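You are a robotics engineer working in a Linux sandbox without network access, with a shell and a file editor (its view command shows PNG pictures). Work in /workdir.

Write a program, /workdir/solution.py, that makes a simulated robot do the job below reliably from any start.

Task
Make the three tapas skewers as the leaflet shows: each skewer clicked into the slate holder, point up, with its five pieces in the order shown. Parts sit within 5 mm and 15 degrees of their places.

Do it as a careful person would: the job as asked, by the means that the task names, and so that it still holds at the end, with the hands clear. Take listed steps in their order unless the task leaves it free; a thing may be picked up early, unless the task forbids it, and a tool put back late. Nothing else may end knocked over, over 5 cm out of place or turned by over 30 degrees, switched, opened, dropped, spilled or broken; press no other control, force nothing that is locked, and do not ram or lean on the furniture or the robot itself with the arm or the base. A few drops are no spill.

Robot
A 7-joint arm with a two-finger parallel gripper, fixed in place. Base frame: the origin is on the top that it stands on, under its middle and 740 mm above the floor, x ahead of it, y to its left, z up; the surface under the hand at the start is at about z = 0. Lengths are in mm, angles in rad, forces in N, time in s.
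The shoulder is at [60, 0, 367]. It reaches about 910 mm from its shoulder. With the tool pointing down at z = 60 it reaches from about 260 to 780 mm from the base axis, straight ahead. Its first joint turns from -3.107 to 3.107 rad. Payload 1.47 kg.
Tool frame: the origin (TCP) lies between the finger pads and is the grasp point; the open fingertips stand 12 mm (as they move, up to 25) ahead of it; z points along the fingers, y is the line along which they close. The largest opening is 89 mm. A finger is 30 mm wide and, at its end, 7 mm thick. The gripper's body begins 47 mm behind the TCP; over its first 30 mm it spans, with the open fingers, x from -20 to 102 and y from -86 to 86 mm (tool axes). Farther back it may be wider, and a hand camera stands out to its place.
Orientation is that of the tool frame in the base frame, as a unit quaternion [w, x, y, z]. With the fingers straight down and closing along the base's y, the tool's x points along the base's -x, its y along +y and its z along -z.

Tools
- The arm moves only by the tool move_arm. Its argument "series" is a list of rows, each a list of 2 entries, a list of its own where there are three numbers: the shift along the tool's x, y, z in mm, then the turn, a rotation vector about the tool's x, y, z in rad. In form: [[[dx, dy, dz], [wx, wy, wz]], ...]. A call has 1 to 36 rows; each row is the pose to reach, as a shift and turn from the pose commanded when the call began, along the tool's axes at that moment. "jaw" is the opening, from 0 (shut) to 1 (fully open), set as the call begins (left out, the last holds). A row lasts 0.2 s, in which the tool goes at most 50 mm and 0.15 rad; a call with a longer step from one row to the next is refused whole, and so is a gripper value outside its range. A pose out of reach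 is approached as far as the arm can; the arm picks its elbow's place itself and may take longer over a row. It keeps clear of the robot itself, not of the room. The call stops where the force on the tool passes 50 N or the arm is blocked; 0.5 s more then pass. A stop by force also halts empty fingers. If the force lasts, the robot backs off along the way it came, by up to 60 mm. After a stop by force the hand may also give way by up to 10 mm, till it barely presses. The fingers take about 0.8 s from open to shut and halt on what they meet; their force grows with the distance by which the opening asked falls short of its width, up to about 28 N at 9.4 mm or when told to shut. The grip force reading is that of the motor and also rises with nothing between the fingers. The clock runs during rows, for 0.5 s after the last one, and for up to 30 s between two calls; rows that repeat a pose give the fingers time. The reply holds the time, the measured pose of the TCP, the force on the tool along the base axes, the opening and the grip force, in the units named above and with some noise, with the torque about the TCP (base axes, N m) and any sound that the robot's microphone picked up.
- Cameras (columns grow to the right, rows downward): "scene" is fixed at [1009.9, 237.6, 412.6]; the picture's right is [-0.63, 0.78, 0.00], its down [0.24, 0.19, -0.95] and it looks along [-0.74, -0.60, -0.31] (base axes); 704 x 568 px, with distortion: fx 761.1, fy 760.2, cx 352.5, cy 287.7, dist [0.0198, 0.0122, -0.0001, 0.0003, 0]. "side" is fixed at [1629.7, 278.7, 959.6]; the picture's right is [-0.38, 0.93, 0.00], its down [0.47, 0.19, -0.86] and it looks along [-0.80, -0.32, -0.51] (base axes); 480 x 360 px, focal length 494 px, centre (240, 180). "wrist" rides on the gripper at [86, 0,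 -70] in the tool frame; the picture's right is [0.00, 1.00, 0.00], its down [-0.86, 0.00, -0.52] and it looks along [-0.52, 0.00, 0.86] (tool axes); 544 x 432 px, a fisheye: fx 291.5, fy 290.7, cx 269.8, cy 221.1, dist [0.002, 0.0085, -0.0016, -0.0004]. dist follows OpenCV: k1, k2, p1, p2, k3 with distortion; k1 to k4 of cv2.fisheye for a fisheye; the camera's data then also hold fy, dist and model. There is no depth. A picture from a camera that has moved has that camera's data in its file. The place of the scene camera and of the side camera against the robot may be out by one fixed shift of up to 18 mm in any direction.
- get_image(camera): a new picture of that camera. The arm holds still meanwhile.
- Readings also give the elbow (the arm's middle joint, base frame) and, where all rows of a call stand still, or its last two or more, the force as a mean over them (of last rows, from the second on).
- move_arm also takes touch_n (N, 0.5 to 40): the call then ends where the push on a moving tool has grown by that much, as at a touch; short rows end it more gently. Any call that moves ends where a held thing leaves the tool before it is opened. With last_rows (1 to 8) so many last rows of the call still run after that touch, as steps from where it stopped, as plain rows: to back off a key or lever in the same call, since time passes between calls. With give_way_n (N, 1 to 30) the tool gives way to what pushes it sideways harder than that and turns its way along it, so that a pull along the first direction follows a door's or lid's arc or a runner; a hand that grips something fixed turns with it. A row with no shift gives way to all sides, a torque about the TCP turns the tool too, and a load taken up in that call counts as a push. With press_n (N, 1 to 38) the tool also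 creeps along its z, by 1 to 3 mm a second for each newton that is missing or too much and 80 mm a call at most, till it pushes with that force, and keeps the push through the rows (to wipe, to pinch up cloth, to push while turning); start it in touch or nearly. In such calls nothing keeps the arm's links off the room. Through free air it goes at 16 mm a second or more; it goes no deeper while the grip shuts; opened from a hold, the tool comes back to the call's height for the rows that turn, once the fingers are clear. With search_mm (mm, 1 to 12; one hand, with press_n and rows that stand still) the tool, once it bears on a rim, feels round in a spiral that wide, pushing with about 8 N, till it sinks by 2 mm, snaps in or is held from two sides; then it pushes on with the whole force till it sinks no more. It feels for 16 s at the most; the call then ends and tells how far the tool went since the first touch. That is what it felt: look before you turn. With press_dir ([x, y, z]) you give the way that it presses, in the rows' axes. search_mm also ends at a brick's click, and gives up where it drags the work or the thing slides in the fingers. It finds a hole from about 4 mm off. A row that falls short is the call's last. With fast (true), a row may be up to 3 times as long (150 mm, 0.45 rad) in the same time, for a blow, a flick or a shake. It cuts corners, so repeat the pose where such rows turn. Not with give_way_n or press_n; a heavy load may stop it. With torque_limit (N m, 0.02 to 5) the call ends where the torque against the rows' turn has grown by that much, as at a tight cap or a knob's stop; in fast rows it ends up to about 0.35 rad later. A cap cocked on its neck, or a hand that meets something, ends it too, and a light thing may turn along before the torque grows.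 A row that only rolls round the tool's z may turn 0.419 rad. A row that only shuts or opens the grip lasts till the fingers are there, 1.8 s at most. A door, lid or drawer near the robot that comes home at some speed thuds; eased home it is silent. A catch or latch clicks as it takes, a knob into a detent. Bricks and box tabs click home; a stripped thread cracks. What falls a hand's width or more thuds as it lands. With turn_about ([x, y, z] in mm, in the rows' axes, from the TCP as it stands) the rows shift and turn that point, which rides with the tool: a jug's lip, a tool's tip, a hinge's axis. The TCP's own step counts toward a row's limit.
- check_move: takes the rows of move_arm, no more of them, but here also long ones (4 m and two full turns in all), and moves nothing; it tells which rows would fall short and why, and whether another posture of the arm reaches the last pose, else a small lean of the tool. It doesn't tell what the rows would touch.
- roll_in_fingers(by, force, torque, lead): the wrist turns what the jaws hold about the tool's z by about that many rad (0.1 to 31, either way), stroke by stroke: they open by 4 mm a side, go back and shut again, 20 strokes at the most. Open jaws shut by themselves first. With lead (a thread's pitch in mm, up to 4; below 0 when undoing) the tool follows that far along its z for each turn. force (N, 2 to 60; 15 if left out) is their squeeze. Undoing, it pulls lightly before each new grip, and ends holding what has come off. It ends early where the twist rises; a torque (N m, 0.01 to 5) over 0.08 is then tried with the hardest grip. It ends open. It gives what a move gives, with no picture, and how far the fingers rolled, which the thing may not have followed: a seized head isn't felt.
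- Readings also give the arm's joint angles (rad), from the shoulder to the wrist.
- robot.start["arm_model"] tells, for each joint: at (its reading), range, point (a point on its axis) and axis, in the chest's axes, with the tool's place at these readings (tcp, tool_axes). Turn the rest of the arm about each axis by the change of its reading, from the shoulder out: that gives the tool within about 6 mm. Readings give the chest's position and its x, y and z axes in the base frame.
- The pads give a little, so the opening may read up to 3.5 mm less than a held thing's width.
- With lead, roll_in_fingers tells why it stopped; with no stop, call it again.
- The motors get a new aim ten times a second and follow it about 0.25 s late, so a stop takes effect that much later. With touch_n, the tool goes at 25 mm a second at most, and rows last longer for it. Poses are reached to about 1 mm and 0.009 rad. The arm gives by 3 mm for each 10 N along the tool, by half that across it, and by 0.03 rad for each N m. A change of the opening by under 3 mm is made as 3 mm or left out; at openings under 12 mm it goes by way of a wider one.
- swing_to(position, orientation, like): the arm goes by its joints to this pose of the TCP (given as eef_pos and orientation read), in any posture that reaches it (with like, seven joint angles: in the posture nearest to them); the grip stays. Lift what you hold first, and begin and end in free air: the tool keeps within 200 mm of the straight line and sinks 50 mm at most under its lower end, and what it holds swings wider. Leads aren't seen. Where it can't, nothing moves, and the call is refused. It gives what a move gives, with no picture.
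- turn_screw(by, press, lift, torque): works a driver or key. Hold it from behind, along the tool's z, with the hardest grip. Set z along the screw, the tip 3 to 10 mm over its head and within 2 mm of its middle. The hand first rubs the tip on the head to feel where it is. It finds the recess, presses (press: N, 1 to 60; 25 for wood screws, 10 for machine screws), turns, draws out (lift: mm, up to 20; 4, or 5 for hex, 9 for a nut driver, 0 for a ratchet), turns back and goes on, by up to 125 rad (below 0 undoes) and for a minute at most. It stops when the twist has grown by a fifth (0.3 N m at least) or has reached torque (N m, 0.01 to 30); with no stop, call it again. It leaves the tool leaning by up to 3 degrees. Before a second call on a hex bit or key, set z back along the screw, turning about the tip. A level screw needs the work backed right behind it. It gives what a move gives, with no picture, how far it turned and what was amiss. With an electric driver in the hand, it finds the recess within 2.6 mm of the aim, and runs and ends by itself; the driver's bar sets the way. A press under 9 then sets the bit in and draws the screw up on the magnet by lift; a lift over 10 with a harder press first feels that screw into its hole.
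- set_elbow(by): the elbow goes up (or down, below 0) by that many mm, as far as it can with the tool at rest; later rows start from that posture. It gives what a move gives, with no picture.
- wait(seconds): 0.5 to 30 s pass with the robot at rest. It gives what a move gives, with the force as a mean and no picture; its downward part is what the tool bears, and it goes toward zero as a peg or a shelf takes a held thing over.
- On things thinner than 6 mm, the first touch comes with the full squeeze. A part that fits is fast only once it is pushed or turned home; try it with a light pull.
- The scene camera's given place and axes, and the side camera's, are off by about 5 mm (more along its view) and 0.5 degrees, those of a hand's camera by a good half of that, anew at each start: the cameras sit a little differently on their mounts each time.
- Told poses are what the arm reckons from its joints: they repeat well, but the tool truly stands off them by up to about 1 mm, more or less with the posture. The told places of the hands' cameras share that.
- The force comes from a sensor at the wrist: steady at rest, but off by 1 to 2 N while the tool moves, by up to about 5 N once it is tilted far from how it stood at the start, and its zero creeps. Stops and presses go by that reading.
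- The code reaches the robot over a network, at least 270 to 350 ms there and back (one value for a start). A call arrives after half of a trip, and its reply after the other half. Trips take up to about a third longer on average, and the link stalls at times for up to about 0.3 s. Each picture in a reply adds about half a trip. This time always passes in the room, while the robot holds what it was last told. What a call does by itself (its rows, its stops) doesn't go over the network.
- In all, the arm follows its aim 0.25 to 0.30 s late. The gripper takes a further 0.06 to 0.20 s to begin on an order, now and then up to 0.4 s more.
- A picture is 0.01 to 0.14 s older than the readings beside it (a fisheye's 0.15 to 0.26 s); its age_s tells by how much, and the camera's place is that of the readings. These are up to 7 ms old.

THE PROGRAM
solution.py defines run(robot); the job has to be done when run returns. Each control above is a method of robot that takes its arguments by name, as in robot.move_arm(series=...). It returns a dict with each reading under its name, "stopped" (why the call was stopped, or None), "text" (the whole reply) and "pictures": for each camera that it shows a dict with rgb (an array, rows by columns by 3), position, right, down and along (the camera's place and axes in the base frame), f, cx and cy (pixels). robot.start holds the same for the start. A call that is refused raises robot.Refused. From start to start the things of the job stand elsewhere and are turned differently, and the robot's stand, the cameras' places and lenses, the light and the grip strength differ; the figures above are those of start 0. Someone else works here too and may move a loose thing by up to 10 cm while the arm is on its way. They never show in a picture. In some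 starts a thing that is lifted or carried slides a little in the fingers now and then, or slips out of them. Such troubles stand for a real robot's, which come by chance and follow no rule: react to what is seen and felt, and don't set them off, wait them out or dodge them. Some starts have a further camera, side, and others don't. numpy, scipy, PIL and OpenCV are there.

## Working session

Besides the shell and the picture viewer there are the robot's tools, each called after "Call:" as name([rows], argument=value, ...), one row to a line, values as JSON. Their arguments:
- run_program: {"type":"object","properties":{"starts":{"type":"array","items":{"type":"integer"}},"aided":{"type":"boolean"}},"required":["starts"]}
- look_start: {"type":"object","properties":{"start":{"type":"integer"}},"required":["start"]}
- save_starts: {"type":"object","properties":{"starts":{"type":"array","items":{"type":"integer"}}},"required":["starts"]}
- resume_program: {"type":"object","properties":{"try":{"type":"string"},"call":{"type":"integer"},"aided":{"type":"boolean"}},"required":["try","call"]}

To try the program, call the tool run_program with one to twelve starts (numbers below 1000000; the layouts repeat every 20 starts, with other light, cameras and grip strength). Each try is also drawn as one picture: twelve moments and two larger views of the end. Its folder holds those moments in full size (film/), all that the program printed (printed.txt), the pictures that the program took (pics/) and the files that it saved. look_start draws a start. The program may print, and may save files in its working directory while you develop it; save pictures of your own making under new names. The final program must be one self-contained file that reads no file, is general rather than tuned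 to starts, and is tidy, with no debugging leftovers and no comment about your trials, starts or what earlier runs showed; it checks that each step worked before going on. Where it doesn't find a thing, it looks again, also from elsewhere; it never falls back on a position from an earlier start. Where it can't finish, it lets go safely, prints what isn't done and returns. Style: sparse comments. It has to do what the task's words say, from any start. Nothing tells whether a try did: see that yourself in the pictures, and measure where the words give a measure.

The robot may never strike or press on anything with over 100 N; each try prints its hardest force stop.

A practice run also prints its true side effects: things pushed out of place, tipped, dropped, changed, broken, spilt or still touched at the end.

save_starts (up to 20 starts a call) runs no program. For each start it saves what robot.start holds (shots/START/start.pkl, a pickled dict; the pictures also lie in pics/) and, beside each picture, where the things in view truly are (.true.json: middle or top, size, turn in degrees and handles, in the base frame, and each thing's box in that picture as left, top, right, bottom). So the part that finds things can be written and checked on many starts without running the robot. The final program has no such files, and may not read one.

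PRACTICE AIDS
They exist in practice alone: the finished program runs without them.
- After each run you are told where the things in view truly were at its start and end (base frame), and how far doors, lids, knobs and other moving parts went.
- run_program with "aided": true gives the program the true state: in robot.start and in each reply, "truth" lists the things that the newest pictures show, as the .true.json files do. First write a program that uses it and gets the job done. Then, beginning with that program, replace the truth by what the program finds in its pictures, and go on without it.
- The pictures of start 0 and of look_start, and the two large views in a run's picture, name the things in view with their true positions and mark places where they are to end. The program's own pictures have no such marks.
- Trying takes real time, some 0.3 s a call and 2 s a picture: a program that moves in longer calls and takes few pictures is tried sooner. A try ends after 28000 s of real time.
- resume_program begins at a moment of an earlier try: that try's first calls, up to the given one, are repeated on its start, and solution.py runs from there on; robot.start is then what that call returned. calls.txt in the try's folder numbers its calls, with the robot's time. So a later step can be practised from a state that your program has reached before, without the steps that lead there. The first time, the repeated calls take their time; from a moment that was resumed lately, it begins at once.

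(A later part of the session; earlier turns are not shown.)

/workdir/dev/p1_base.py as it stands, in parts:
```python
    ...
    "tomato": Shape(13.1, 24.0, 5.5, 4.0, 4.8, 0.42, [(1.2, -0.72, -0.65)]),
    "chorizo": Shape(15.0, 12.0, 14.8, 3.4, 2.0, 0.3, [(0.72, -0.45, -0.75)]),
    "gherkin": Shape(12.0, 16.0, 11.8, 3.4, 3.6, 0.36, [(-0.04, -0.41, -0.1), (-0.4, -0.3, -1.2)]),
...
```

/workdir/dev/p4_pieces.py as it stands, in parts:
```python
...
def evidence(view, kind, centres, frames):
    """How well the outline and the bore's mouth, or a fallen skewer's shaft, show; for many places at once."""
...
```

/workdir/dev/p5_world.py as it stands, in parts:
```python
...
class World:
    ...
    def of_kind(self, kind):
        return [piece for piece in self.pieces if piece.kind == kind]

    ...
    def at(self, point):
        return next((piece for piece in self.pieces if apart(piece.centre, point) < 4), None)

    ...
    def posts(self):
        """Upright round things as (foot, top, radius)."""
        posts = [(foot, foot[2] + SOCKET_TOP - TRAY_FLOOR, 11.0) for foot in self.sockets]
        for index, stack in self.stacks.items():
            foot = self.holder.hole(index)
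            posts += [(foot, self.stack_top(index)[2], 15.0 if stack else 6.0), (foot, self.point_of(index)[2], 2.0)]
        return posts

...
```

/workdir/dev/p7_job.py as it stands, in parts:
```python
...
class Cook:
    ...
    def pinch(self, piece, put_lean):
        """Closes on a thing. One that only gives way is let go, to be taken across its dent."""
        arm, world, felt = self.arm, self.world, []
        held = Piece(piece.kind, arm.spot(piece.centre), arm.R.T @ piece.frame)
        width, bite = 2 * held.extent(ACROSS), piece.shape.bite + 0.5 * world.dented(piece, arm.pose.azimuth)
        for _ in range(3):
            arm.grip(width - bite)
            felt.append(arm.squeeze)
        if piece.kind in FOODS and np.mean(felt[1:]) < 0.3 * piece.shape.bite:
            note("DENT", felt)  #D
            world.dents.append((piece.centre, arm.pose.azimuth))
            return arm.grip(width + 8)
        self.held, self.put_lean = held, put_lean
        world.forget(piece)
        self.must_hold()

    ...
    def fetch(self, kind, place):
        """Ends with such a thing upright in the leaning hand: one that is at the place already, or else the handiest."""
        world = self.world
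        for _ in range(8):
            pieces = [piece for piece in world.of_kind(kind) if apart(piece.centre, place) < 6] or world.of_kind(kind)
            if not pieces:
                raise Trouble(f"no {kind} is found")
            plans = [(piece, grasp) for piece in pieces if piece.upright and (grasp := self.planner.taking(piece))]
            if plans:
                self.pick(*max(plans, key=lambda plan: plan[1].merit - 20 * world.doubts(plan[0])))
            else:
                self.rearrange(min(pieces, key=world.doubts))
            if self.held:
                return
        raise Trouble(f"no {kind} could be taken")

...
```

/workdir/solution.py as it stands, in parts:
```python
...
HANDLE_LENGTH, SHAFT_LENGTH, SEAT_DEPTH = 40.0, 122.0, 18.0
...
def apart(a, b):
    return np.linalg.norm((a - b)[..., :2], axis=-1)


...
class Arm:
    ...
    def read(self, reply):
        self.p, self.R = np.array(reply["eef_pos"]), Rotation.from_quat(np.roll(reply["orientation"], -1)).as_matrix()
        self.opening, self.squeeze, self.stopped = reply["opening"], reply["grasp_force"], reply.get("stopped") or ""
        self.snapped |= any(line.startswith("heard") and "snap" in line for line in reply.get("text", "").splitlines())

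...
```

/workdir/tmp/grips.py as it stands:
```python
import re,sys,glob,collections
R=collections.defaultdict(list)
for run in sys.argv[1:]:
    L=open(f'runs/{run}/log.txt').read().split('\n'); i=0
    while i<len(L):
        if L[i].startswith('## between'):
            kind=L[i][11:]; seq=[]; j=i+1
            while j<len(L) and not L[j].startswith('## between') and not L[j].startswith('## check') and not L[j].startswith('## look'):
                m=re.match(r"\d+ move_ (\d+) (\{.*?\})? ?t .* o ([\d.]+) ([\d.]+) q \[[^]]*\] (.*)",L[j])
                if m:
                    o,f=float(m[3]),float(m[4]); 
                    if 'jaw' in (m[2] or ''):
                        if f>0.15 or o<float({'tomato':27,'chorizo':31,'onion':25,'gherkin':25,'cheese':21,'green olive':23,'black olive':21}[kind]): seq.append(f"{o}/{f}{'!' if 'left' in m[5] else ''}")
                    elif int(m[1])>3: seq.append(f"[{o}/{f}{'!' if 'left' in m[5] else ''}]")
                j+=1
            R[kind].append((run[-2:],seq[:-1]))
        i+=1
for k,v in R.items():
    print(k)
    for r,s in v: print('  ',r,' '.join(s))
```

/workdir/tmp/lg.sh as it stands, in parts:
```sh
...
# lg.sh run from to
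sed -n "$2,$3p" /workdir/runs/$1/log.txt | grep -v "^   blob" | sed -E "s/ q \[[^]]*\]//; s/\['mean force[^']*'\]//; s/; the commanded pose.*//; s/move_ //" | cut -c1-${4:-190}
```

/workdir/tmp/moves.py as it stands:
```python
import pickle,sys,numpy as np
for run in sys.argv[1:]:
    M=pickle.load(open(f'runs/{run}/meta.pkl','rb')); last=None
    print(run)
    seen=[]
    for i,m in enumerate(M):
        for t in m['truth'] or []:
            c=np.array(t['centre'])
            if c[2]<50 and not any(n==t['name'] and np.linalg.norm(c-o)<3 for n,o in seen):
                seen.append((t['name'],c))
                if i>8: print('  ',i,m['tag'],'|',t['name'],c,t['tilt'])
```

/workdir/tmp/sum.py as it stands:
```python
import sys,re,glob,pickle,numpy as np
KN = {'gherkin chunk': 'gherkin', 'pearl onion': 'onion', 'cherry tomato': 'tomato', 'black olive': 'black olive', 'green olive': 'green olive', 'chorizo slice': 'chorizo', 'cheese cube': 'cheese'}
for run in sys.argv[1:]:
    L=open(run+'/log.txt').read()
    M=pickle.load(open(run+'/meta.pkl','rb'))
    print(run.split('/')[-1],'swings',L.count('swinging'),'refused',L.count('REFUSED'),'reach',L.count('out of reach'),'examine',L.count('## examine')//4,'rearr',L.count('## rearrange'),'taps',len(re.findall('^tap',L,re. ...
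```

Call:
run_program(starts=[56,38,39,20,27,30], aided=true)

```text
start 56: the program ran to its end; ended at 607 s after 311 calls; force stops 0; side effects: none; picture: runs/033_start56/film.png
truly, at the start (base frame, mm): slate skewer holder middle [225.0, -330.0, 16.0], turned 180.0 degrees; gherkin chunk middle [252.0, -442.0, 8.0], turned -96.0 degrees; pearl onion middle [421.0, -222.0, 14.0], turned 180.0 degrees; cherry tomato middle [21.0, -377.0, 16.0], turned -66.0 degrees; black olive middle [423.0, -285.0, 15.0], turned 180.0 degrees; green olive middle [425.0, -350.0, 17.0], turned 180.0 degrees; chorizo slice middle [27.0, -295.0, 10.0], turned 180.0 degrees; cheese cube middle [21.0, -230.0, 12.0], turned 180.0 degrees; green olive middle [495.0, -350.0, 17.0], turned -163.0 degrees; cheese cube middle [-47.0, -230.0, 12.0], turned -163.0 degrees; cherry tomato middle [-40.0, -430.0, 16.0], turned -163.0 degrees; chorizo slice middle [-41.0, -295.0, 10.0], turned -163.0 degrees; pearl onion middle [489.0, -222.0, 14.0], turned -163.0 degrees; gherkin chunk middle [-39.0, -365.0, 12.0], turned -163.0 degrees; green olive middle [559.0, -350.0, 17.0], turned -146.0 degrees; black olive middle [497.0, -285.0, 15.0], turned -163.0 degrees
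truly, at the end (base frame, mm): slate skewer holder middle [225.0, -330.0, 16.0], turned 180.0 degrees; gherkin chunk middle [155.0, -329.0, 94.0], turned -8.0 degrees; pearl onion middle [294.0, -330.0, 80.0], turned -180.0 degrees; cherry tomato middle [295.0, -329.0, 102.0], turned -68.0 degrees; black olive middle [295.0, -329.0, 125.0], turned -180.0 degrees; green olive middle [154.0, -329.0, 115.0], turned -180.0 degrees; chorizo slice middle [224.0, -330.0, 60.0], turned -118.0 degrees; cheese cube middle [225.0, -329.0, 116.0], turned -89.0 degrees; green olive middle [225.0, -329.0, 95.0], turned -158.0 degrees; cheese cube middle [225.0, -329.0, 74.0], turned -91.0 degrees; cherry tomato middle [224.0, -330.0, 136.0], turned -143.0 degrees; chorizo slice middle [154.0, -330.0, 60.0], turned -94.0 degrees; pearl onion middle [155.0, -330.0, 76.0], turned -157.0 degrees; gherkin chunk middle [295.0, -330.0, 62.0], turned -118.0 degrees; green olive middle [295.0, -329.0, 149.0], turned -136.0 degrees; black olive middle [154.0, -330.0, 139.0], turned -158.0 degrees

start 38: the program ran to its end; ended at 600 s after 311 calls; force stops 0; side effects: none; picture: runs/033_start38/film.png
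truly, at the start (base frame, mm): slate skewer holder middle [275.0, -280.0, 16.0], turned 180.0 degrees; gherkin chunk middle [205.0, -400.0, 8.0], turned -90.0 degrees; pearl onion middle [471.0, -172.0, 14.0], turned 180.0 degrees; cherry tomato middle [56.0, -368.0, 16.0], turned 95.0 degrees; black olive middle [473.0, -235.0, 15.0], turned 180.0 degrees; green olive middle [373.0, -396.0, 13.0], turned 34.0 degrees; chorizo slice middle [77.0, -245.0, 10.0], turned 180.0 degrees; cheese cube middle [71.0, -180.0, 12.0], turned 180.0 degrees; green olive middle [545.0, -300.0, 17.0], turned -163.0 degrees; cheese cube middle [3.0, -180.0, 12.0], turned -163.0 degrees; cherry tomato middle [10.0, -380.0, 16.0], turned -163.0 degrees; chorizo slice middle [9.0, -245.0, 10.0], turned -163.0 degrees; pearl onion middle [539.0, -172.0, 14.0], turned -163.0 degrees; gherkin chunk middle [11.0, -315.0, 12.0], turned -163.0 degrees; green olive middle [609.0, -300.0, 17.0], turned -146.0 degrees; black olive middle [547.0, -235.0, 15.0], turned -163.0 degrees
truly, at the end (base frame, mm): slate skewer holder middle [275.0, -280.0, 16.0], turned 180.0 degrees; gherkin chunk middle [204.0, -280.0, 94.0], turned 22.0 degrees; pearl onion middle [344.0, -280.0, 80.0], turned -180.0 degrees; cherry tomato middle [274.0, -280.0, 136.0], turned 121.0 degrees; black olive middle [344.0, -279.0, 125.0], turned -180.0 degrees; green olive middle [344.0, -280.0, 149.0], turned -99.0 degrees; chorizo slice middle [274.0, -281.0, 60.0], turned -116.0 degrees; cheese cube middle [275.0, -280.0, 74.0], turned 180.0 degrees; green olive middle [275.0, -279.0, 95.0], turned -157.0 degrees; cheese cube middle [275.0, -280.0, 116.0], turned -180.0 degrees; cherry tomato middle [344.0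, -280.0, 102.0], turned -112.0 degrees; chorizo slice middle [204.0, -280.0, 60.0], turned -94.0 degrees; pearl onion middle [204.0, -280.0, 76.0], turned -157.0 degrees; gherkin chunk middle [346.0, -280.0, 62.0], turned -81.0 degrees; green olive middle [205.0, -280.0, 115.0], turned -136.0 degrees; black olive middle [205.0, -279.0, 139.0], turned -157.0 degrees

start 39: the program ran to its end; ended at 647 s after 332 calls; force stops 0; side effects: none; picture: runs/033_start39/film.png
truly, at the start (base frame, mm): slate skewer holder middle [275.0, -280.0, 16.0], turned 180.0 degrees; gherkin chunk middle [115.0, -398.0, 12.0], turned -141.0 degrees; pearl onion middle [471.0, -172.0, 14.0], turned 180.0 degrees; cherry tomato middle [180.0, -414.0, 12.0], turned -5.0 degrees; black olive middle [473.0, -235.0, 15.0], turned 180.0 degrees; green olive middle [357.0, -390.0, 13.0], turned -72.0 degrees; chorizo slice middle [77.0, -245.0, 10.0], turned 180.0 degrees; cheese cube middle [71.0, -180.0, 12.0], turned 180.0 degrees; green olive middle [545.0, -300.0, 17.0], turned -163.0 degrees; cheese cube middle [3.0, -180.0, 12.0], turned -163.0 degrees; cherry tomato middle [10.0, -380.0, 16.0], turned -163.0 degrees; chorizo slice middle [9.0, -245.0, 10.0], turned -163.0 degrees; pearl onion middle [539.0, -172.0, 14.0], turned -163.0 degrees; gherkin chunk middle [11.0, -315.0, 12.0], turned -163.0 degrees; green olive middle [609.0, -300.0, 17.0], turned -146.0 degrees; black olive middle [547.0, -235.0, 15.0], turned -163.0 degrees
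truly, at the end (base frame, mm): slate skewer holder middle [275.0, -280.0, 16.0], turned -180.0 degrees; gherkin chunk middle [205.0, -280.0, 94.0], turned -40.0 degrees; pearl onion middle [345.0, -280.0, 80.0], turned 180.0 degrees; cherry tomato middle [274.0, -280.0, 136.0], turned 112.0 degrees; black olive middle [344.0, -281.0, 125.0], turned 180.0 degrees; green olive middle [345.0, -279.0, 149.0], turned -16.0 degrees; chorizo slice middle [204.0, -280.0, 60.0], turned -158.0 degrees; cheese cube middle [275.0, -280.0, 74.0], turned 179.0 degrees; green olive middle [274.0, -279.0, 95.0], turned -158.0 degrees; cheese cube middle [274.0, -281.0, 116.0], turned -180.0 degrees; cherry tomato middle [344.0, -280.0, 102.0], turned -158.0 degrees; chorizo slice middle [275.0, -281.0, 60.0], turned 156.0 degrees; pearl onion middle [204.0, -281.0, 76.0], turned -158.0 degrees; gherkin chunk middle [346.0, -280.0, 62.0], turned -81.0 degrees; green olive middle [204.0, -280.0, 115.0], turned -136.0 degrees; black olive middle [205.0, -280.0, 139.0], turned -158.0 degrees

start 20: the program ran to its end; ended at 691 s after 354 calls; force stops 0; side effects: none; picture: runs/033_start20/film.png
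truly, at the start (base frame, mm): slate skewer holder middle [275.0, -280.0, 16.0], turned 180.0 degrees; gherkin chunk middle [148.0, -392.0, 8.0], turned 160.0 degrees; pearl onion middle [471.0, -172.0, 14.0], turned 180.0 degrees; cherry tomato middle [63.0, -345.0, 16.0], turned 139.0 degrees; black olive middle [473.0, -235.0, 15.0], turned 180.0 degrees; green olive middle [269.0, -397.0, 13.0], turned 99.0 degrees; chorizo slice middle [77.0, -245.0, 10.0], turned 180.0 degrees; cheese cube middle [71.0, -180.0, 12.0], turned 180.0 degrees; green olive middle [545.0, -300.0, 17.0], turned -163.0 degrees; cheese cube middle [3.0, -180.0, 12.0], turned -163.0 degrees; cherry tomato middle [10.0, -380.0, 16.0], turned -163.0 degrees; chorizo slice middle [9.0, -245.0, 10.0], turned -163.0 degrees; pearl onion middle [539.0, -172.0, 14.0], turned -163.0 degrees; gherkin chunk middle [11.0, -315.0, 12.0], turned -163.0 degrees; green olive middle [609.0, -300.0, 17.0], turned -146.0 degrees; black olive middle [547.0, -235.0, 15.0], turned -163.0 degrees
truly, at the end (base frame, mm): slate skewer holder middle [275.0, -280.0, 16.0], turned 180.0 degrees; gherkin chunk middle [204.0, -280.0, 94.0], turned -115.0 degrees; pearl onion middle [344.0, -280.0, 80.0], turned 180.0 degrees; cherry tomato middle [274.0, -280.0, 136.0], turned 158.0 degrees; black olive middle [205.0, -281.0, 139.0], turned 162.0 degrees; green olive middle [344.0, -280.0, 149.0], turned -14.0 degrees; chorizo slice middle [205.0, -280.0, 60.0], turned 134.0 degrees; cheese cube middle [274.0, -280.0, 74.0], turned 180.0 degrees; green olive middle [274.0, -279.0, 95.0], turned -158.0 degrees; cheese cube middle [274.0, -280.0, 116.0], turned 180.0 degrees; cherry tomato middle [344.0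, -279.0, 102.0], turned -157.0 degrees; chorizo slice middle [275.0, -281.0, 60.0], turned -95.0 degrees; pearl onion middle [204.0, -281.0, 76.0], turned -155.0 degrees; gherkin chunk middle [346.0, -281.0, 62.0], turned -82.0 degrees; green olive middle [204.0, -280.0, 115.0], turned -136.0 degrees; black olive middle [344.0, -280.0, 125.0], turned -158.0 degrees
Mishap: the chorizo has slipped

start 27: the program ran to its end; ended at 590 s after 314 calls; force stops 0; side effects: none; picture: runs/033_start27/film.png
truly, at the start (base frame, mm): slate skewer holder middle [275.0, -280.0, 16.0], turned 180.0 degrees; gherkin chunk middle [229.0, -417.0, 8.0], turned 10.0 degrees; pearl onion middle [471.0, -172.0, 14.0], turned 180.0 degrees; cherry tomato middle [324.0, -411.0, 12.0], turned 55.0 degrees; black olive middle [473.0, -235.0, 15.0], turned 180.0 degrees; green olive middle [475.0, -300.0, 17.0], turned 180.0 degrees; chorizo slice middle [77.0, -245.0, 10.0], turned 180.0 degrees; cheese cube middle [71.0, -180.0, 12.0], turned 180.0 degrees; green olive middle [545.0, -300.0, 17.0], turned -163.0 degrees; cheese cube middle [3.0, -180.0, 12.0], turned -163.0 degrees; cherry tomato middle [10.0, -380.0, 16.0], turned -163.0 degrees; chorizo slice middle [9.0, -245.0, 10.0], turned -163.0 degrees; pearl onion middle [539.0, -172.0, 14.0], turned -163.0 degrees; gherkin chunk middle [11.0, -315.0, 12.0], turned -163.0 degrees; green olive middle [609.0, -300.0, 17.0], turned -146.0 degrees; black olive middle [547.0, -235.0, 15.0], turned -163.0 degrees
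truly, at the end (base frame, mm): slate skewer holder middle [275.0, -280.0, 16.0], turned 180.0 degrees; gherkin chunk middle [205.0, -280.0, 94.0], turned 114.0 degrees; pearl onion middle [344.0, -280.0, 80.0], turned 180.0 degrees; cherry tomato middle [275.0, -280.0, 136.0], turned -72.0 degrees; black olive middle [344.0, -280.0, 125.0], turned 180.0 degrees; green olive middle [204.0, -279.0, 115.0], turned 180.0 degrees; chorizo slice middle [275.0, -280.0, 60.0], turned -118.0 degrees; cheese cube middle [274.0, -280.0, 74.0], turned -180.0 degrees; green olive middle [274.0, -281.0, 95.0], turned -157.0 degrees; cheese cube middle [274.0, -279.0, 116.0], turned 180.0 degrees; cherry tomato middle [344.0, -279.0, 102.0], turned -144.0 degrees; chorizo slice middle [204.0, -280.0, 60.0], turned -94.0 degrees; pearl onion middle [205.0, -280.0, 76.0], turned -160.0 degrees; gherkin chunk middle [345.0, -281.0, 62.0], turned -81.0 degrees; green olive middle [344.0, -279.0, 149.0], turned -136.0 degrees; black olive middle [205.0, -279.0, 139.0], turned -158.0 degrees

start 30: the program ran to its end; ended at 622 s after 320 calls; force stops 0; side effects: none; picture: runs/033_start30/film.png
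truly, at the start (base frame, mm): slate skewer holder middle [175.0, -280.0, 16.0], turned 180.0 degrees; gherkin chunk middle [68.0, -400.0, 8.0], turned -73.0 degrees; pearl onion middle [371.0, -172.0, 14.0], turned 180.0 degrees; cherry tomato middle [1.0, -332.0, 16.0], turned -102.0 degrees; black olive middle [373.0, -235.0, 15.0], turned 180.0 degrees; green olive middle [195.0, -419.0, 13.0], turned 11.0 degrees; chorizo slice middle [-23.0, -245.0, 10.0], turned 180.0 degrees; cheese cube middle [-29.0, -180.0, 12.0], turned 180.0 degrees; green olive middle [445.0, -300.0, 17.0], turned -163.0 degrees; cheese cube middle [-97.0, -180.0, 12.0], turned -163.0 degrees; cherry tomato middle [-90.0, -380.0, 16.0], turned -163.0 degrees; chorizo slice middle [-91.0, -245.0, 10.0], turned -163.0 degrees; pearl onion middle [439.0, -172.0, 14.0], turned -163.0 degrees; gherkin chunk middle [-89.0, -315.0, 12.0], turned -163.0 degrees; green olive middle [509.0, -300.0, 17.0], turned -146.0 degrees; black olive middle [447.0, -235.0, 15.0], turned -163.0 degrees
truly, at the end (base frame, mm): slate skewer holder middle [175.0, -280.0, 16.0], turned 180.0 degrees; gherkin chunk middle [104.0, -280.0, 94.0], turned 34.0 degrees; pearl onion middle [104.0, -280.0, 76.0], turned 180.0 degrees; cherry tomato middle [174.0, -280.0, 136.0], turned -41.0 degrees; black olive middle [244.0, -280.0, 125.0], turned -174.0 degrees; green olive middle [244.0, -280.0, 149.0], turned 130.0 degrees; chorizo slice middle [174.0, -281.0, 60.0], turned -111.0 degrees; cheese cube middle [174.0, -280.0, 74.0], turned 180.0 degrees; green olive middle [175.0, -279.0, 95.0], turned -158.0 degrees; cheese cube middle [174.0, -280.0, 116.0], turned 180.0 degrees; cherry tomato middle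 [244.0, -280.0, 102.0], turned -121.0 degrees; chorizo slice middle [105.0, -280.0, 60.0], turned -82.0 degrees; pearl onion middle [244.0, -279.0, 80.0], turned -157.0 degrees; gherkin chunk middle [245.0, -279.0, 62.0], turned -80.0 degrees; green olive middle [105.0, -279.0, 115.0], turned -149.0 degrees; black olive middle [105.0, -279.0, 139.0], turned -158.0 degrees
```

```bash
cd /workdir && python tmp/sum.py runs/033_*; grep -h DENT runs/033_*/log.txt; python tmp/grips.py $(cd runs; ls -d 033_*) | awk '/^chorizo/{f=1;next} /^[a-z]/{f=0} f' | cut -c1-90; grep -n -B8 -A2 "MISHAP" runs/033_start20/log.txt | sed -E "s/ q \[[^]]*\]//; s/\['mean force[^']*'\]//; s/; the commanded pose.*//; s/move_ //; s/ F \[[^]]*\]//" | cut -c1-140; python tmp/moves.py 033_start20 029_start37 029_start34 029_start31
```

```text
033_start20 swings 2 refused 1 reach 0 examine 0 rearr 0 taps 3 surveys 2 minmerit -7.8 maxF 16.0 ['the chorizo has slipped']
033_start27 swings 0 refused 0 reach 0 examine 0 rearr 0 taps 3 surveys 1 minmerit 2.7 maxF 25.0 []
033_start30 swings 2 refused 1 reach 0 examine 0 rearr 0 taps 5 surveys 1 minmerit 2.5 maxF 25.0 []
033_start38 swings 0 refused 0 reach 0 examine 0 rearr 0 taps 3 surveys 1 minmerit 6.4 maxF 23.0 []
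033_start39 swings 2 refused 0 reach 0 examine 0 rearr 0 taps 3 surveys 1 minmerit -8.4 maxF 23.0 []
033_start56 swings 0 refused 0 reach 0 examine 0 rearr 0 taps 3 surveys 1 minmerit 8.0 maxF 23.0 []
DENT [0.6, 0.7, 0.1]
DENT [0.3, 0.2, 0.4]
DENT [0.1, 0.3, 0.5]
   20 28.6/0.9 28.6/0.7 28.6/0.8 [27.9/0.0] [88.7/0.0] [88.7/0.0] [88.7/0.0] [88.7/0.1] [8
   20 28.6/0.6 28.6/0.7
   20 30.3/0.1! 28.6/1.6 28.6/1.3 [27.9/1.2] [27.9/1.6]
   20 28.9/1.1 28.9/1.3 28.9/1.5 [28.9/1.5] [28.9/1.1] [28.9/1.5] [28.9/1.2]
   27 28.5/1.4 28.5/1.4 28.5/0.8 [28.5/0.4] [28.5/1.0]
   27 27.8/2.5 27.8/2.3 27.8/2.3 [27.8/3.0] [27.8/2.6]
   30 28.1/0.6 28.1/1.3 28.1/1.1 [28.1/1.1] [28.1/0.5]
   30 27.7/2.1 27.7/1.9 27.7/2.5 [27.7/2.1] [27.7/2.2]
   38 28.0/0.5 28.0/1.1 28.4/0.8 [28.0/1.3] [28.0/1.0]
   38 28.4/1.4! 28.0/1.7 28.0/1.8 [28.0/1.3] [28.0/2.1]
   39 28.1/0.3 28.1/0.2
   39 28.3/0.1! 28.3/0.3 28.3/0.5
   39 28.1/1.2 28.1/0.6 28.1/1.4 [28.1/0.8] [28.1/0.6] [27.6/0.8]
   39 28.1/0.5 28.3/1.0 28.3/1.0 [28.3/0.8] [28.3/1.0]
   56 28.1/0.8 28.1/0.9 28.1/1.3 [28.1/0.7] [28.3/1.9!]
   56 28.9/0.9 28.9/1.3 28.9/1.4 [28.9/1.1] [28.9/0.6]
176-seen [  76.4 -245.6   10.8] [0.74, 0.68, 0.43, 0.76]
177-104 2 {'jaw': 0.31} t 204.6 p [72.7, -248.2, 36.5] o 28.6 0.9  
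178-105 2 {'jaw': 0.31} t 205.9 p [72.7, -248.2, 36.5] o 28.6 0.7  
179-106 2 {'jaw': 0.31} t 207.2 p [72.7, -248.2, 36.5] o 28.6 0.8  
180-## hover chorizo 1
181-107 16  t 211.3 p [274.7, -286.1, 230.8] o 27.9 0.0  
182-108 pic 24 wrist
183-in hand [12.   0.7  0. ] [-0.51, 0.07, 0.49, 6.25]
184:MISHAP the chorizo has slipped
185-109 3  t 213.3 p [273.8, -285.7, 355.0] o 27.9 0.1  
186-110 2 {'jaw': 1.0} t 215.2 p [273.9, -285.9, 354.6] o 88.7 0.1  
033_start20
   24 hover chorizo 1 | chorizo slice [  76. -251.   10.] 0
029_start37
   23 hover chorizo 1 | chorizo slice [ 242. -242.   38.] 0
   59 look gherkin | gherkin chunk [ 118. -304.   12.] 0
029_start34
029_start31
   82 hover tomato 1 | cherry tomato [ 145. -393.   12.] 0
```

```bash
cd /workdir && sed -i 's/Shape(15.0, 12.0, 14.8, 3.4, 2.0, 0.3/Shape(15.0, 12.0, 14.8, 3.4, 2.3, 0.3/' dev/p1_base.py && sed -i 's/piece.shape.bite + 0.5 \* world.dented/piece.shape.bite + 0.3 * world.dented/' dev/p7_job.py && ./build.sh final; python -m pyflakes --version; awk 'length>120{print FILENAME": "FNR": "length}' solution.py; grep -n "note(\|tag(" solution.py; python - <<'E'
import re,ast
s=open('/workdir/solution.py').read()
t=ast.parse(s)
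names=set()
for n in ast.walk(t):
    if isinstance(n,(ast.FunctionDef,ast.ClassDef)): names.add(n.name)
    if isinstance(n,ast.Name) and isinstance(n.ctx,ast.Store): names.add(n.id)
    if isinstance(n,ast.Attribute) and isinstance(n.ctx,ast.Store): names.add(n.attr)
print([n for n in names if len(re.findall(r'\b'+n+r'\b',s))<2])
for f in ast.walk(t):
    if isinstance(f,ast.FunctionDef):
        st={n.id for n in ast.walk(f) if isinstance(n,ast.Name) and isinstance(n.ctx,ast.Store)}|{a.arg for a in f.args.args}
        ld={n.id for n in ast.walk(f) if isinstance(n,ast.Name) and isinstance(n.ctx,ast.Load)}
        if st-ld-{'_','self','cls'}: print(f.name,st-ld)
E
awk 'length>120' solution.py
```

```text
1398 solution.py
solution.py: 544: 122
solution.py: 586: 124
solution.py: 642: 122
solution.py: 659: 130
solution.py: 680: 125
solution.py: 829: 123
solution.py: 875: 125
solution.py: 1037: 127
solution.py: 1278: 121
[]
        z = np.clip(c2 * normals[..., 2:] / np.sqrt(c2 * normals[..., 2:] ** 2 + (shape.radius * flat) ** 2), -half, half)
        shafts = centres[:, None] + axes[:, None] * (shape.height / 2 + SHAFT_LENGTH * np.linspace(0.05, 0.85, 14))[:, None]
        piece.outline, piece.mouth = np.mean([evidence(view, self.kind, centres, frames) for view in views], axis=0)[:, 0]
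        centre = np.append(self.centre[:2], floor + (0.96 * shape.radius if tilt > 70 else (shape.radius + shape.height / 2) / 2))
        return view.at(view.tint, self.centre + (outline - self.centre) * np.array([0.5, 0.7])[:, None, None]).reshape(-1, 3)
        return sum(np.cos(np.radians(azimuth - side)) ** 2 for place, side in self.dents if apart(piece.centre, place) < 8)
        handles = [(skewer.foot, skewer.foot[2] + HANDLE_LENGTH, 6.0) for skewer in self.of_kind("skewer") if skewer.upright]
        costs = np.abs(apart(spots, self.arm.model.foot) - 450) + 100 * (spots[:, 2] == world.table) - 4 * np.minimum(gaps, 55)
        """Ends with such a thing upright in the leaning hand: one that is at the place already, or else the handiest."""
python3.13: No module named pyflakes
```

```bash
cd /workdir && python - <<'E'
def sub(p,pairs):
    s=open(p).read()
    for a,b in pairs:
        assert s.count(a)==1,a
        s=s.replace(a,b)
    open(p,'w').write(s)
sub('dev/p4_pieces.py',[
('''        z = np.clip(c2 * normals[..., 2:] / np.sqrt(c2 * normals[..., 2:] ** 2 + (shape.radius * flat) ** 2), -half, half)
''','''        steep = normals[..., 2:]
        z = np.clip(c2 * steep / np.sqrt(c2 * steep ** 2 + (shape.radius * flat) ** 2), -half, half)
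'''),
('''        shafts = centres[:, None] + axes[:, None] * (shape.height / 2 + SHAFT_LENGTH * np.linspace(0.05, 0.85, 14))[:, None]
''','''        along = shape.height / 2 + SHAFT_LENGTH * np.linspace(0.05, 0.85, 14)
        shafts = centres[:, None] + axes[:, None] * along[:, None]
'''),
('''        piece.outline, piece.mouth = np.mean([evidence(view, self.kind, centres, frames) for view in views], axis=0)[:, 0]
''','''        shown = [evidence(view, self.kind, centres, frames) for view in views]
        piece.outline, piece.mouth = np.mean(shown, axis=0)[:, 0]
'''),
('''        centre = np.append(self.centre[:2], floor + (0.96 * shape.radius if tilt > 70 else (shape.radius + shape.height / 2) / 2))
''','''        height = 0.96 * shape.radius if tilt > 70 else (shape.radius + shape.height / 2) / 2
        centre = np.append(self.centre[:2], floor + height)
'''),
('''        return view.at(view.tint, self.centre + (outline - self.centre) * np.array([0.5, 0.7])[:, None, None]).reshape(-1, 3)
''','''        return view.at(view.tint, np.vstack([self.centre + k * (outline - self.centre) for k in (0.5, 0.7)]))
'''),
])
sub('dev/p5_world.py',[
('''        return sum(np.cos(np.radians(azimuth - side)) ** 2 for place, side in self.dents if apart(piece.centre, place) < 8)
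''','''        sides = [side for place, side in self.dents if apart(piece.centre, place) < 8]
        return sum(np.cos(np.radians(azimuth - side)) ** 2 for side in sides)
'''),
('''        handles = [(skewer.foot, skewer.foot[2] + HANDLE_LENGTH, 6.0) for skewer in self.of_kind("skewer") if skewer.upright]
        for foot, top, radius in self.posts() + handles:
''','''        feet = [skewer.foot for skewer in self.of_kind("skewer") if skewer.upright]
        for foot, top, radius in self.posts() + [(foot, foot[2] + HANDLE_LENGTH, 6.0) for foot in feet]:
'''),
])
sub('dev/p6_plan.py',[
('''        costs = np.abs(apart(spots, self.arm.model.foot) - 450) + 100 * (spots[:, 2] == world.table) - 4 * np.minimum(gaps, 55)
''','''        reaches, bare = apart(spots, self.arm.model.foot), spots[:, 2] == world.table
        costs = np.abs(reaches - 450) + 100 * bare - 4 * np.minimum(gaps, 55)
'''),
])
sub('dev/p7_job.py',[
('one that is at the place already, or else the handiest.','one that is at the place already, or the handiest.'),
])
E
./build.sh final; awk 'length>120' solution.py; cat > tmp/undef.py <<'E'
import dis,types,builtins,runpy
g=runpy.run_path('/workdir/solution.py')
def walk(c):
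    for i in dis.get_instructions(c):
        if i.opname=='LOAD_GLOBAL' and i.argval not in g and not hasattr(builtins,i.argval): print('undefined',c.co_name,i.argval)
    for k in c.co_consts:
        if isinstance(k,types.CodeType): walk(k)
walk(compile(open('/workdir/solution.py').read(),'s','exec'))
E
python tmp/undef.py; grep -n "^ *#" solution.py; cp -r dev tmp/dev_v5; ./build.sh dev
```

```text
1404 solution.py
23:# end, bore: radii of the flat end and of the hole; bite: how far the jaws close under the width;
24:# mouth: least edge strength of the hole on a standing piece; colours: see View.tint.
592:        # A bore is dark, which tells it from a highlight.
951:# put_lean: the lean at which the thing is to be set down again.
1062:# x, y and z against the holder's top, swivel and lean.
1072:        # The held thing is a Piece in the tool's frame.
1075:    # Moving
1107:    # Looking
1190:    # Holding
1241:    # Fetching
1299:    # The job
1492 solution.py
```

Call:
run_program(starts=[21,22,28,32,57,76], aided=true)

```text
start 21: the program ran to its end; ended at 711 s after 350 calls; force stops 0; side effects: none; picture: runs/034_start21/film.png
truly, at the start (base frame, mm): slate skewer holder middle [275.0, -280.0, 16.0], turned -180.0 degrees; gherkin chunk middle [265.0, -413.0, 8.0], turned 113.0 degrees; pearl onion middle [471.0, -172.0, 14.0], turned -180.0 degrees; cherry tomato middle [120.0, -319.0, 16.0], turned 152.0 degrees; black olive middle [473.0, -235.0, 15.0], turned -180.0 degrees; green olive middle [361.0, -402.0, 13.0], turned 114.0 degrees; chorizo slice middle [77.0, -245.0, 10.0], turned 180.0 degrees; cheese cube middle [71.0, -180.0, 12.0], turned 180.0 degrees; green olive middle [545.0, -300.0, 17.0], turned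 -163.0 degrees; cheese cube middle [3.0, -180.0, 12.0], turned -163.0 degrees; cherry tomato middle [10.0, -380.0, 16.0], turned -163.0 degrees; chorizo slice middle [9.0, -245.0, 10.0], turned -163.0 degrees; pearl onion middle [539.0, -172.0, 14.0], turned -163.0 degrees; gherkin chunk middle [11.0, -315.0, 12.0], turned -163.0 degrees; green olive middle [609.0, -300.0, 17.0], turned -146.0 degrees; black olive middle [547.0, -235.0, 15.0], turned -163.0 degrees
truly, at the end (base frame, mm): slate skewer holder middle [275.0, -280.0, 16.0], turned 180.0 degrees; gherkin chunk middle [204.0, -280.0, 94.0], turned -9.0 degrees; pearl onion middle [205.0, -281.0, 76.0], turned 178.0 degrees; cherry tomato middle [276.0, -280.0, 136.0], turned -126.0 degrees; black olive middle [345.0, -280.0, 125.0], turned 180.0 degrees; green olive middle [344.0, -279.0, 149.0], turned -22.0 degrees; chorizo slice middle [205.0, -280.0, 60.0], turned -98.0 degrees; cheese cube middle [274.0, -280.0, 74.0], turned 179.0 degrees; green olive middle [275.0, -280.0, 95.0], turned -157.0 degrees; cheese cube middle [275.0, -280.0, 116.0], turned -180.0 degrees; cherry tomato middle [344.0, -279.0, 102.0], turned -157.0 degrees; chorizo slice middle [275.0, -281.0, 60.0], turned -94.0 degrees; pearl onion middle [345.0, -281.0, 80.0], turned -157.0 degrees; gherkin chunk middle [346.0, -279.0, 62.0], turned -81.0 degrees; green olive middle [204.0, -280.0, 115.0], turned -136.0 degrees; black olive middle [205.0, -281.0, 139.0], turned -158.0 degrees
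Mishap: the chorizo is gone from its place

start 22: the program ran to its end; ended at 573 s after 309 calls; force stops 0; side effects: none; picture: runs/034_start22/film.png
truly, at the start (base frame, mm): slate skewer holder middle [275.0, -280.0, 16.0], turned 180.0 degrees; gherkin chunk middle [221.0, -401.0, 8.0], turned 180.0 degrees; pearl onion middle [471.0, -172.0, 14.0], turned 180.0 degrees; cherry tomato middle [114.0, -329.0, 16.0], turned 162.0 degrees; black olive middle [473.0, -235.0, 15.0], turned 180.0 degrees; green olive middle [430.0, -359.0, 17.0], turned -88.0 degrees; chorizo slice middle [77.0, -245.0, 10.0], turned 180.0 degrees; cheese cube middle [71.0, -180.0, 12.0], turned 180.0 degrees; green olive middle [545.0, -300.0, 17.0], turned -163.0 degrees; cheese cube middle [3.0, -180.0, 12.0], turned -163.0 degrees; cherry tomato middle [10.0, -380.0, 16.0], turned -163.0 degrees; chorizo slice middle [9.0, -245.0, 10.0], turned -163.0 degrees; pearl onion middle [539.0, -172.0, 14.0], turned -163.0 degrees; gherkin chunk middle [11.0, -315.0, 12.0], turned -163.0 degrees; green olive middle [609.0, -300.0, 17.0], turned -146.0 degrees; black olive middle [547.0, -235.0, 15.0], turned -163.0 degrees
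truly, at the end (base frame, mm): slate skewer holder middle [275.0, -280.0, 16.0], turned -180.0 degrees; gherkin chunk middle [204.0, -280.0, 94.0], turned -68.0 degrees; pearl onion middle [345.0, -281.0, 80.0], turned 179.0 degrees; cherry tomato middle [274.0, -279.0, 136.0], turned -119.0 degrees; black olive middle [344.0, -281.0, 125.0], turned 180.0 degrees; green olive middle [344.0, -280.0, 149.0], turned -23.0 degrees; chorizo slice middle [274.0, -281.0, 60.0], turned -116.0 degrees; cheese cube middle [274.0, -281.0, 74.0], turned -180.0 degrees; green olive middle [274.0, -280.0, 95.0], turned -157.0 degrees; cheese cube middle [275.0, -281.0, 116.0], turned 180.0 degrees; cherry tomato middle [344.0, -280.0, 102.0], turned -113.0 degrees; chorizo slice middle [205.0, -280.0, 60.0], turned -94.0 degrees; pearl onion middle [204.0, -280.0, 76.0], turned -158.0 degrees; gherkin chunk middle [345.0, -281.0, 62.0], turned -80.0 degrees; green olive middle [204.0, -281.0, 115.0], turned -136.0 degrees; black olive middle [205.0, -280.0, 139.0], turned -158.0 degrees

start 28: the program ran to its end; ended at 707 s after 359 calls; force stops 0; side effects: none; picture: runs/034_start28/film.png
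truly, at the start (base frame, mm): slate skewer holder middle [275.0, -280.0, 16.0], turned 180.0 degrees; gherkin chunk middle [248.0, -411.0, 8.0], turned -125.0 degrees; pearl onion middle [471.0, -172.0, 14.0], turned 180.0 degrees; cherry tomato middle [82.0, -356.0, 16.0], turned 165.0 degrees; black olive middle [473.0, -235.0, 15.0], turned 180.0 degrees; green olive middle [342.0, -392.0, 13.0], turned 42.0 degrees; chorizo slice middle [77.0, -245.0, 10.0], turned 180.0 degrees; cheese cube middle [71.0, -180.0, 12.0], turned 180.0 degrees; green olive middle [545.0, -300.0, 17.0], turned -163.0 degrees; cheese cube middle [3.0, -180.0, 12.0], turned -163.0 degrees; cherry tomato middle [10.0, -380.0, 16.0], turned -163.0 degrees; chorizo slice middle [9.0, -245.0, 10.0], turned -163.0 degrees; pearl onion middle [539.0, -172.0, 14.0], turned -163.0 degrees; gherkin chunk middle [11.0, -315.0, 12.0], turned -163.0 degrees; green olive middle [609.0, -300.0, 17.0], turned -146.0 degrees; black olive middle [547.0, -235.0, 15.0], turned -163.0 degrees
truly, at the end (base frame, mm): slate skewer holder middle [275.0, -280.0, 16.0], turned -180.0 degrees; gherkin chunk middle [205.0, -280.0, 94.0], turned -94.0 degrees; pearl onion middle [205.0, -281.0, 76.0], turned 170.0 degrees; cherry tomato middle [274.0, -279.0, 136.0], turned -157.0 degrees; black olive middle [205.0, -279.0, 139.0], turned -180.0 degrees; green olive middle [345.0, -279.0, 149.0], turned -61.0 degrees; chorizo slice middle [205.0, -279.0, 60.0], turned -73.0 degrees; cheese cube middle [274.0, -279.0, 74.0], turned 180.0 degrees; green olive middle [274.0, -279.0, 95.0], turned -157.0 degrees; cheese cube middle [274.0, -280.0, 116.0], turned -180.0 degrees; cherry tomato middle [345.0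, -279.0, 102.0], turned -158.0 degrees; chorizo slice middle [275.0, -279.0, 60.0], turned -93.0 degrees; pearl onion middle [346.0, -280.0, 80.0], turned -159.0 degrees; gherkin chunk middle [344.0, -280.0, 62.0], turned -81.0 degrees; green olive middle [205.0, -279.0, 115.0], turned -137.0 degrees; black olive middle [345.0, -279.0, 125.0], turned -158.0 degrees
Mishap: a pose is out of reach

start 32: the program ran to its end; ended at 615 s after 324 calls; force stops 0; side effects: none; picture: runs/034_start32/film.png
truly, at the start (base frame, mm): slate skewer holder middle [275.0, -280.0, 16.0], turned 180.0 degrees; gherkin chunk middle [118.0, -318.0, 12.0], turned 8.0 degrees; pearl onion middle [471.0, -172.0, 14.0], turned 180.0 degrees; cherry tomato middle [103.0, -371.0, 16.0], turned 75.0 degrees; black olive middle [473.0, -235.0, 15.0], turned 180.0 degrees; green olive middle [230.0, -403.0, 13.0], turned 116.0 degrees; chorizo slice middle [77.0, -245.0, 10.0], turned 180.0 degrees; cheese cube middle [71.0, -180.0, 12.0], turned 180.0 degrees; green olive middle [545.0, -300.0, 17.0], turned -163.0 degrees; cheese cube middle [3.0, -180.0, 12.0], turned -163.0 degrees; cherry tomato middle [10.0, -380.0, 16.0], turned -163.0 degrees; chorizo slice middle [9.0, -245.0, 10.0], turned -163.0 degrees; pearl onion middle [539.0, -172.0, 14.0], turned -163.0 degrees; gherkin chunk middle [11.0, -315.0, 12.0], turned -163.0 degrees; green olive middle [609.0, -300.0, 17.0], turned -146.0 degrees; black olive middle [547.0, -235.0, 15.0], turned -163.0 degrees
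truly, at the end (base frame, mm): slate skewer holder middle [275.0, -280.0, 16.0], turned 180.0 degrees; gherkin chunk middle [204.0, -280.0, 94.0], turned 67.0 degrees; pearl onion middle [344.0, -281.0, 80.0], turned 179.0 degrees; cherry tomato middle [275.0, -280.0, 136.0], turned 124.0 degrees; black olive middle [204.0, -280.0, 139.0], turned -180.0 degrees; green olive middle [344.0, -280.0, 149.0], turned -133.0 degrees; chorizo slice middle [204.0, -280.0, 60.0], turned -157.0 degrees; cheese cube middle [274.0, -280.0, 74.0], turned 179.0 degrees; green olive middle [274.0, -280.0, 95.0], turned -156.0 degrees; cheese cube middle [274.0, -280.0, 116.0], turned 179.0 degrees; cherry tomato middle [344.0, -279.0, 102.0], turned -157.0 degrees; chorizo slice middle [276.0, -281.0, 60.0], turned -94.0 degrees; pearl onion middle [204.0, -280.0, 76.0], turned -165.0 degrees; gherkin chunk middle [346.0, -280.0, 62.0], turned -81.0 degrees; green olive middle [204.0, -279.0, 115.0], turned -137.0 degrees; black olive middle [344.0, -279.0, 125.0], turned -158.0 degrees

start 57: the program ran to its end; ended at 659 s after 335 calls; force stops 0; side effects: none; picture: runs/034_start57/film.png
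truly, at the start (base frame, mm): slate skewer holder middle [325.0, -280.0, 16.0], turned 180.0 degrees; gherkin chunk middle [146.0, -333.0, 12.0], turned -112.0 degrees; pearl onion middle [521.0, -172.0, 14.0], turned 180.0 degrees; cherry tomato middle [256.0, -398.0, 12.0], turned -70.0 degrees; black olive middle [523.0, -235.0, 15.0], turned 180.0 degrees; green olive middle [352.0, -399.0, 13.0], turned 41.0 degrees; chorizo slice middle [127.0, -245.0, 10.0], turned 180.0 degrees; cheese cube middle [121.0, -180.0, 12.0], turned 180.0 degrees; green olive middle [595.0, -300.0, 17.0], turned -163.0 degrees; cheese cube middle [53.0, -180.0, 12.0], turned -163.0 degrees; cherry tomato middle [60.0, -380.0, 16.0], turned -163.0 degrees; chorizo slice middle [59.0, -245.0, 10.0], turned -163.0 degrees; pearl onion middle [589.0, -172.0, 14.0], turned -163.0 degrees; gherkin chunk middle [61.0, -315.0, 12.0], turned -163.0 degrees; green olive middle [659.0, -300.0, 17.0], turned -146.0 degrees; black olive middle [597.0, -235.0, 15.0], turned -163.0 degrees
truly, at the end (base frame, mm): slate skewer holder middle [325.0, -280.0, 16.0], turned 180.0 degrees; gherkin chunk middle [395.0, -279.0, 62.0], turned -112.0 degrees; pearl onion middle [394.0, -280.0, 80.0], turned 180.0 degrees; cherry tomato middle [325.0, -280.0, 136.0], turned 38.0 degrees; black olive middle [394.0, -280.0, 125.0], turned 174.0 degrees; green olive middle [394.0, -279.0, 149.0], turned -67.0 degrees; chorizo slice middle [325.0, -280.0, 60.0], turned -142.0 degrees; cheese cube middle [324.0, -280.0, 74.0], turned 180.0 degrees; green olive middle [325.0, -279.0, 95.0], turned -157.0 degrees; cheese cube middle [324.0, -279.0, 116.0], turned -180.0 degrees; cherry tomato middle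 [394.0, -280.0, 102.0], turned -157.0 degrees; chorizo slice middle [255.0, -280.0, 60.0], turned -110.0 degrees; pearl onion middle [255.0, -279.0, 76.0], turned -158.0 degrees; gherkin chunk middle [254.0, -280.0, 94.0], turned 158.0 degrees; green olive middle [254.0, -280.0, 115.0], turned -112.0 degrees; black olive middle [254.0, -279.0, 139.0], turned -153.0 degrees
Mishap: the black olive is gone from its place

start 76: the program ran to its end; ended at 577 s after 311 calls; force stops 0; side effects: none; picture: runs/034_start76/film.png
truly, at the start (base frame, mm): slate skewer holder middle [225.0, -330.0, 16.0], turned -180.0 degrees; gherkin chunk middle [252.0, -442.0, 8.0], turned -96.0 degrees; pearl onion middle [421.0, -222.0, 14.0], turned -180.0 degrees; cherry tomato middle [21.0, -377.0, 16.0], turned -66.0 degrees; black olive middle [423.0, -285.0, 15.0], turned -180.0 degrees; green olive middle [425.0, -350.0, 17.0], turned 180.0 degrees; chorizo slice middle [27.0, -295.0, 10.0], turned 180.0 degrees; cheese cube middle [21.0, -230.0, 12.0], turned 180.0 degrees; green olive middle [495.0, -350.0, 17.0], turned -163.0 degrees; cheese cube middle [-47.0, -230.0, 12.0], turned -163.0 degrees; cherry tomato middle [-40.0, -430.0, 16.0], turned -163.0 degrees; chorizo slice middle [-41.0, -295.0, 10.0], turned -163.0 degrees; pearl onion middle [489.0, -222.0, 14.0], turned -163.0 degrees; gherkin chunk middle [-39.0, -365.0, 12.0], turned -163.0 degrees; green olive middle [559.0, -350.0, 17.0], turned -146.0 degrees; black olive middle [497.0, -285.0, 15.0], turned -163.0 degrees
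truly, at the end (base frame, mm): slate skewer holder middle [225.0, -330.0, 16.0], turned 180.0 degrees; gherkin chunk middle [155.0, -330.0, 94.0], turned -8.0 degrees; pearl onion middle [294.0, -330.0, 80.0], turned 179.0 degrees; cherry tomato middle [295.0, -330.0, 102.0], turned -68.0 degrees; black olive middle [154.0, -330.0, 139.0], turned -10.0 degrees; green olive middle [155.0, -330.0, 115.0], turned 176.0 degrees; chorizo slice middle [226.0, -331.0, 60.0], turned -113.0 degrees; cheese cube middle [224.0, -331.0, 116.0], turned -90.0 degrees; green olive middle [225.0, -329.0, 95.0], turned -158.0 degrees; cheese cube middle [225.0, -330.0, 74.0], turned -90.0 degrees; cherry tomato middle [225.0, -329.0, 136.0], turned -145.0 degrees; chorizo slice middle [154.0, -330.0, 60.0], turned -94.0 degrees; pearl onion middle [155.0, -330.0, 76.0], turned -158.0 degrees; gherkin chunk middle [295.0, -330.0, 62.0], turned -132.0 degrees; green olive middle [294.0, -330.0, 149.0], turned -137.0 degrees; black olive middle [295.0, -329.0, 125.0], turned -157.0 degrees
```

```bash
cd /workdir; python tmp/sum.py runs/034_*; python tmp/grips.py $(cd runs; ls -d 034_*) | awk '/^chorizo/{f=1;next} /^[a-z]/{f=0} f' | cut -c1-90; grep -n -B16 -A6 "MISHAP" runs/034_start28/log.txt | sed -E "s/\['mean force[^']*'\]//; s/; the commanded pose.*//; s/move_ //; s/ F \[[^]]*\]//" | cut -c1-250
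```

```text
034_start21 swings 0 refused 0 reach 0 examine 0 rearr 0 taps 4 surveys 2 minmerit -8.4 maxF 23.0 ['the chorizo is gone from its place']
034_start22 swings 0 refused 0 reach 0 examine 0 rearr 0 taps 3 surveys 1 minmerit 7.0 maxF 21.0 []
034_start28 swings 0 refused 0 reach 1 examine 0 rearr 0 taps 3 surveys 2 minmerit -12.1 maxF 24.0 ['a pose is out of reach']
034_start32 swings 0 refused 0 reach 0 examine 0 rearr 0 taps 3 surveys 1 minmerit -8.4 maxF 33.0 []
034_start57 swings 0 refused 0 reach 0 examine 0 rearr 0 taps 3 surveys 2 minmerit 6.0 maxF 25.0 ['the black olive is gone from its place']
034_start76 swings 0 refused 0 reach 0 examine 0 rearr 0 taps 3 surveys 1 minmerit 8.1 maxF 25.0 []
   21 28.0/0.1! 28.3/0.6
   21 28.0/2.0 28.0/2.4 28.0/1.9 [28.0/1.9] [28.0/2.2]
   21 28.0/1.9 28.0/1.7 28.0/1.1 [28.0/1.6] [28.0/1.7]
   22 26.7/1.3 26.7/1.5 26.7/1.8 [26.7/1.5] [26.7/1.3]
   22 28.4/1.0 28.4/1.9 28.4/1.8 [28.4/1.9] [28.4/1.3] 41.9/0.2
   28 28.0/0.1! 28.0/0.0
   28 28.0/2.8 28.0/2.1 28.0/2.0 [28.0/2.3] [28.0/1.5]
   28 28.0/1.1 28.0/0.7
   28 27.5/1.1 27.5/1.3 27.5/0.2 [27.5/0.8] [27.5/0.8]
   32 28.0/1.3! 27.5/1.0
   32 28.5/1.3 28.5/1.5 28.5/0.9 [28.5/1.4] [28.5/0.6]
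   32 27.5/0.6 27.5/1.2 27.5/1.0 [27.5/0.4] [27.5/1.1]
   57 28.4/1.2 28.4/1.2 28.4/1.5 [28.4/1.8] [28.4/1.4]
   57 28.1/1.0 28.1/1.0 28.1/0.7 [28.1/0.9] [28.1/1.3]
   76 26.8/1.4 26.8/1.4 26.8/1.3 [26.8/1.2] [26.8/0.8]
   76 28.0/1.4 28.0/1.3 28.0/1.5 [28.0/1.4] [28.0/0.9]
379-222 2  t 424.3 p [274.8, -284.3, 226.0] o 20.0 5.0 q [ 0.9 -0.6 -1.9  2.1 -0.1  1.4 -2.4]  
380-223 24 {'touch_n': 2.5} t 430.0 p [274.2, -284.8, 115.2] o 20.0 4.6 q [ 1.1 -0.8 -2.2  2.1 -0.3  1.2 -2.4]  
381-down [-1.5 -0.4  1.5]
382-224 2 {'jaw': 0.38} t 431.4 p [274.2, -284.7, 115.2] o 33.5 0.1 q [ 1.1 -0.8 -2.2  2.1 -0.3  1.2 -2.4]  
383-225 4  t 433.2 p [273.8, -284.2, 218.7] o 33.5 0.1 q [ 1.  -0.6 -2.   2.1 -0.1  1.4 -2.4]  
384-## check green olive 1
385-226 pic 54 wrist
386-on skewer [-1.6  0.5  0. ] 0 [0.5, 0.52, 0.37, 1.23]
387-grasp [ 247.6 -410.9    8.1] -150 40 2.5 4.1
388-## look gherkin
389-227 36 {'jaw': 0.45} t 442.1 p [252.1, -400.2, 323.3] o 39.5 0.1 q [-2.4 -0.8  1.4  2.3  0.2  0.9  1.3]  
390-228 10 {'jaw': 0.45} t 445.0 p [251.8, -408.8, 76.5] o 39.5 0.1 q [-2.9 -1.1  2.1  2.2  0.5  0.6  1.6]  
391-229 pic 55 wrist
392-seen gherkin [ 250.  -410.6    8.1] [0.53, 0.46, 0.49, 0.86]
393-230 2  t 447.0 p [254.2, -407.7, 61.5] o 39.5 0.0 q [-3.  -1.1  2.1  2.2  0.5  0.6  1.6]  
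394-231 7 {'touch_n': 3} t 449.3 p [256.0, -411.9, 35.4] o 39.5 0.0 q [-3.  -1.1  2.2  2.2  0.5  0.5  1.6]  ['the wrist leant on something, up to 18 N']
395:MISHAP a pose is out of reach
396-232 8  t 451.9 p [258.0, -410.3, 351.7] o 39.5 0.1 q [-2.6 -0.8  1.4  2.1  0.2  1.1  1.4]  ['the wrist leant on something, up to 18 N']
397-233 2 {'jaw': 1.0} t 453.8 p [258.0, -410.4, 351.3] o 88.8 0.0 q [-2.6 -0.8  1.4  2.1  0.2  1.1  1.4]  
398-234 1  t 454.9 p [257.7, -410.3, 354.8] o 88.8 0.1 q [-2.6 -0.8  1.4  2.1  0.2  1.1  1.4]  
399-235 swing 0  t 460.1 p [316.1, -333.6, 357.4] o 88.8 0.1 q [-1.  -0.1  0.   2.1  0.2  1.3 -2.2]  
400-## survey (0, -40)
401-236 5  t 461.9 p [307.6, -320.4, 318.5] o 88.8 0.0 q [-1.  -0.1  0.   2.2  0.1  1.2 -2.5]  
```

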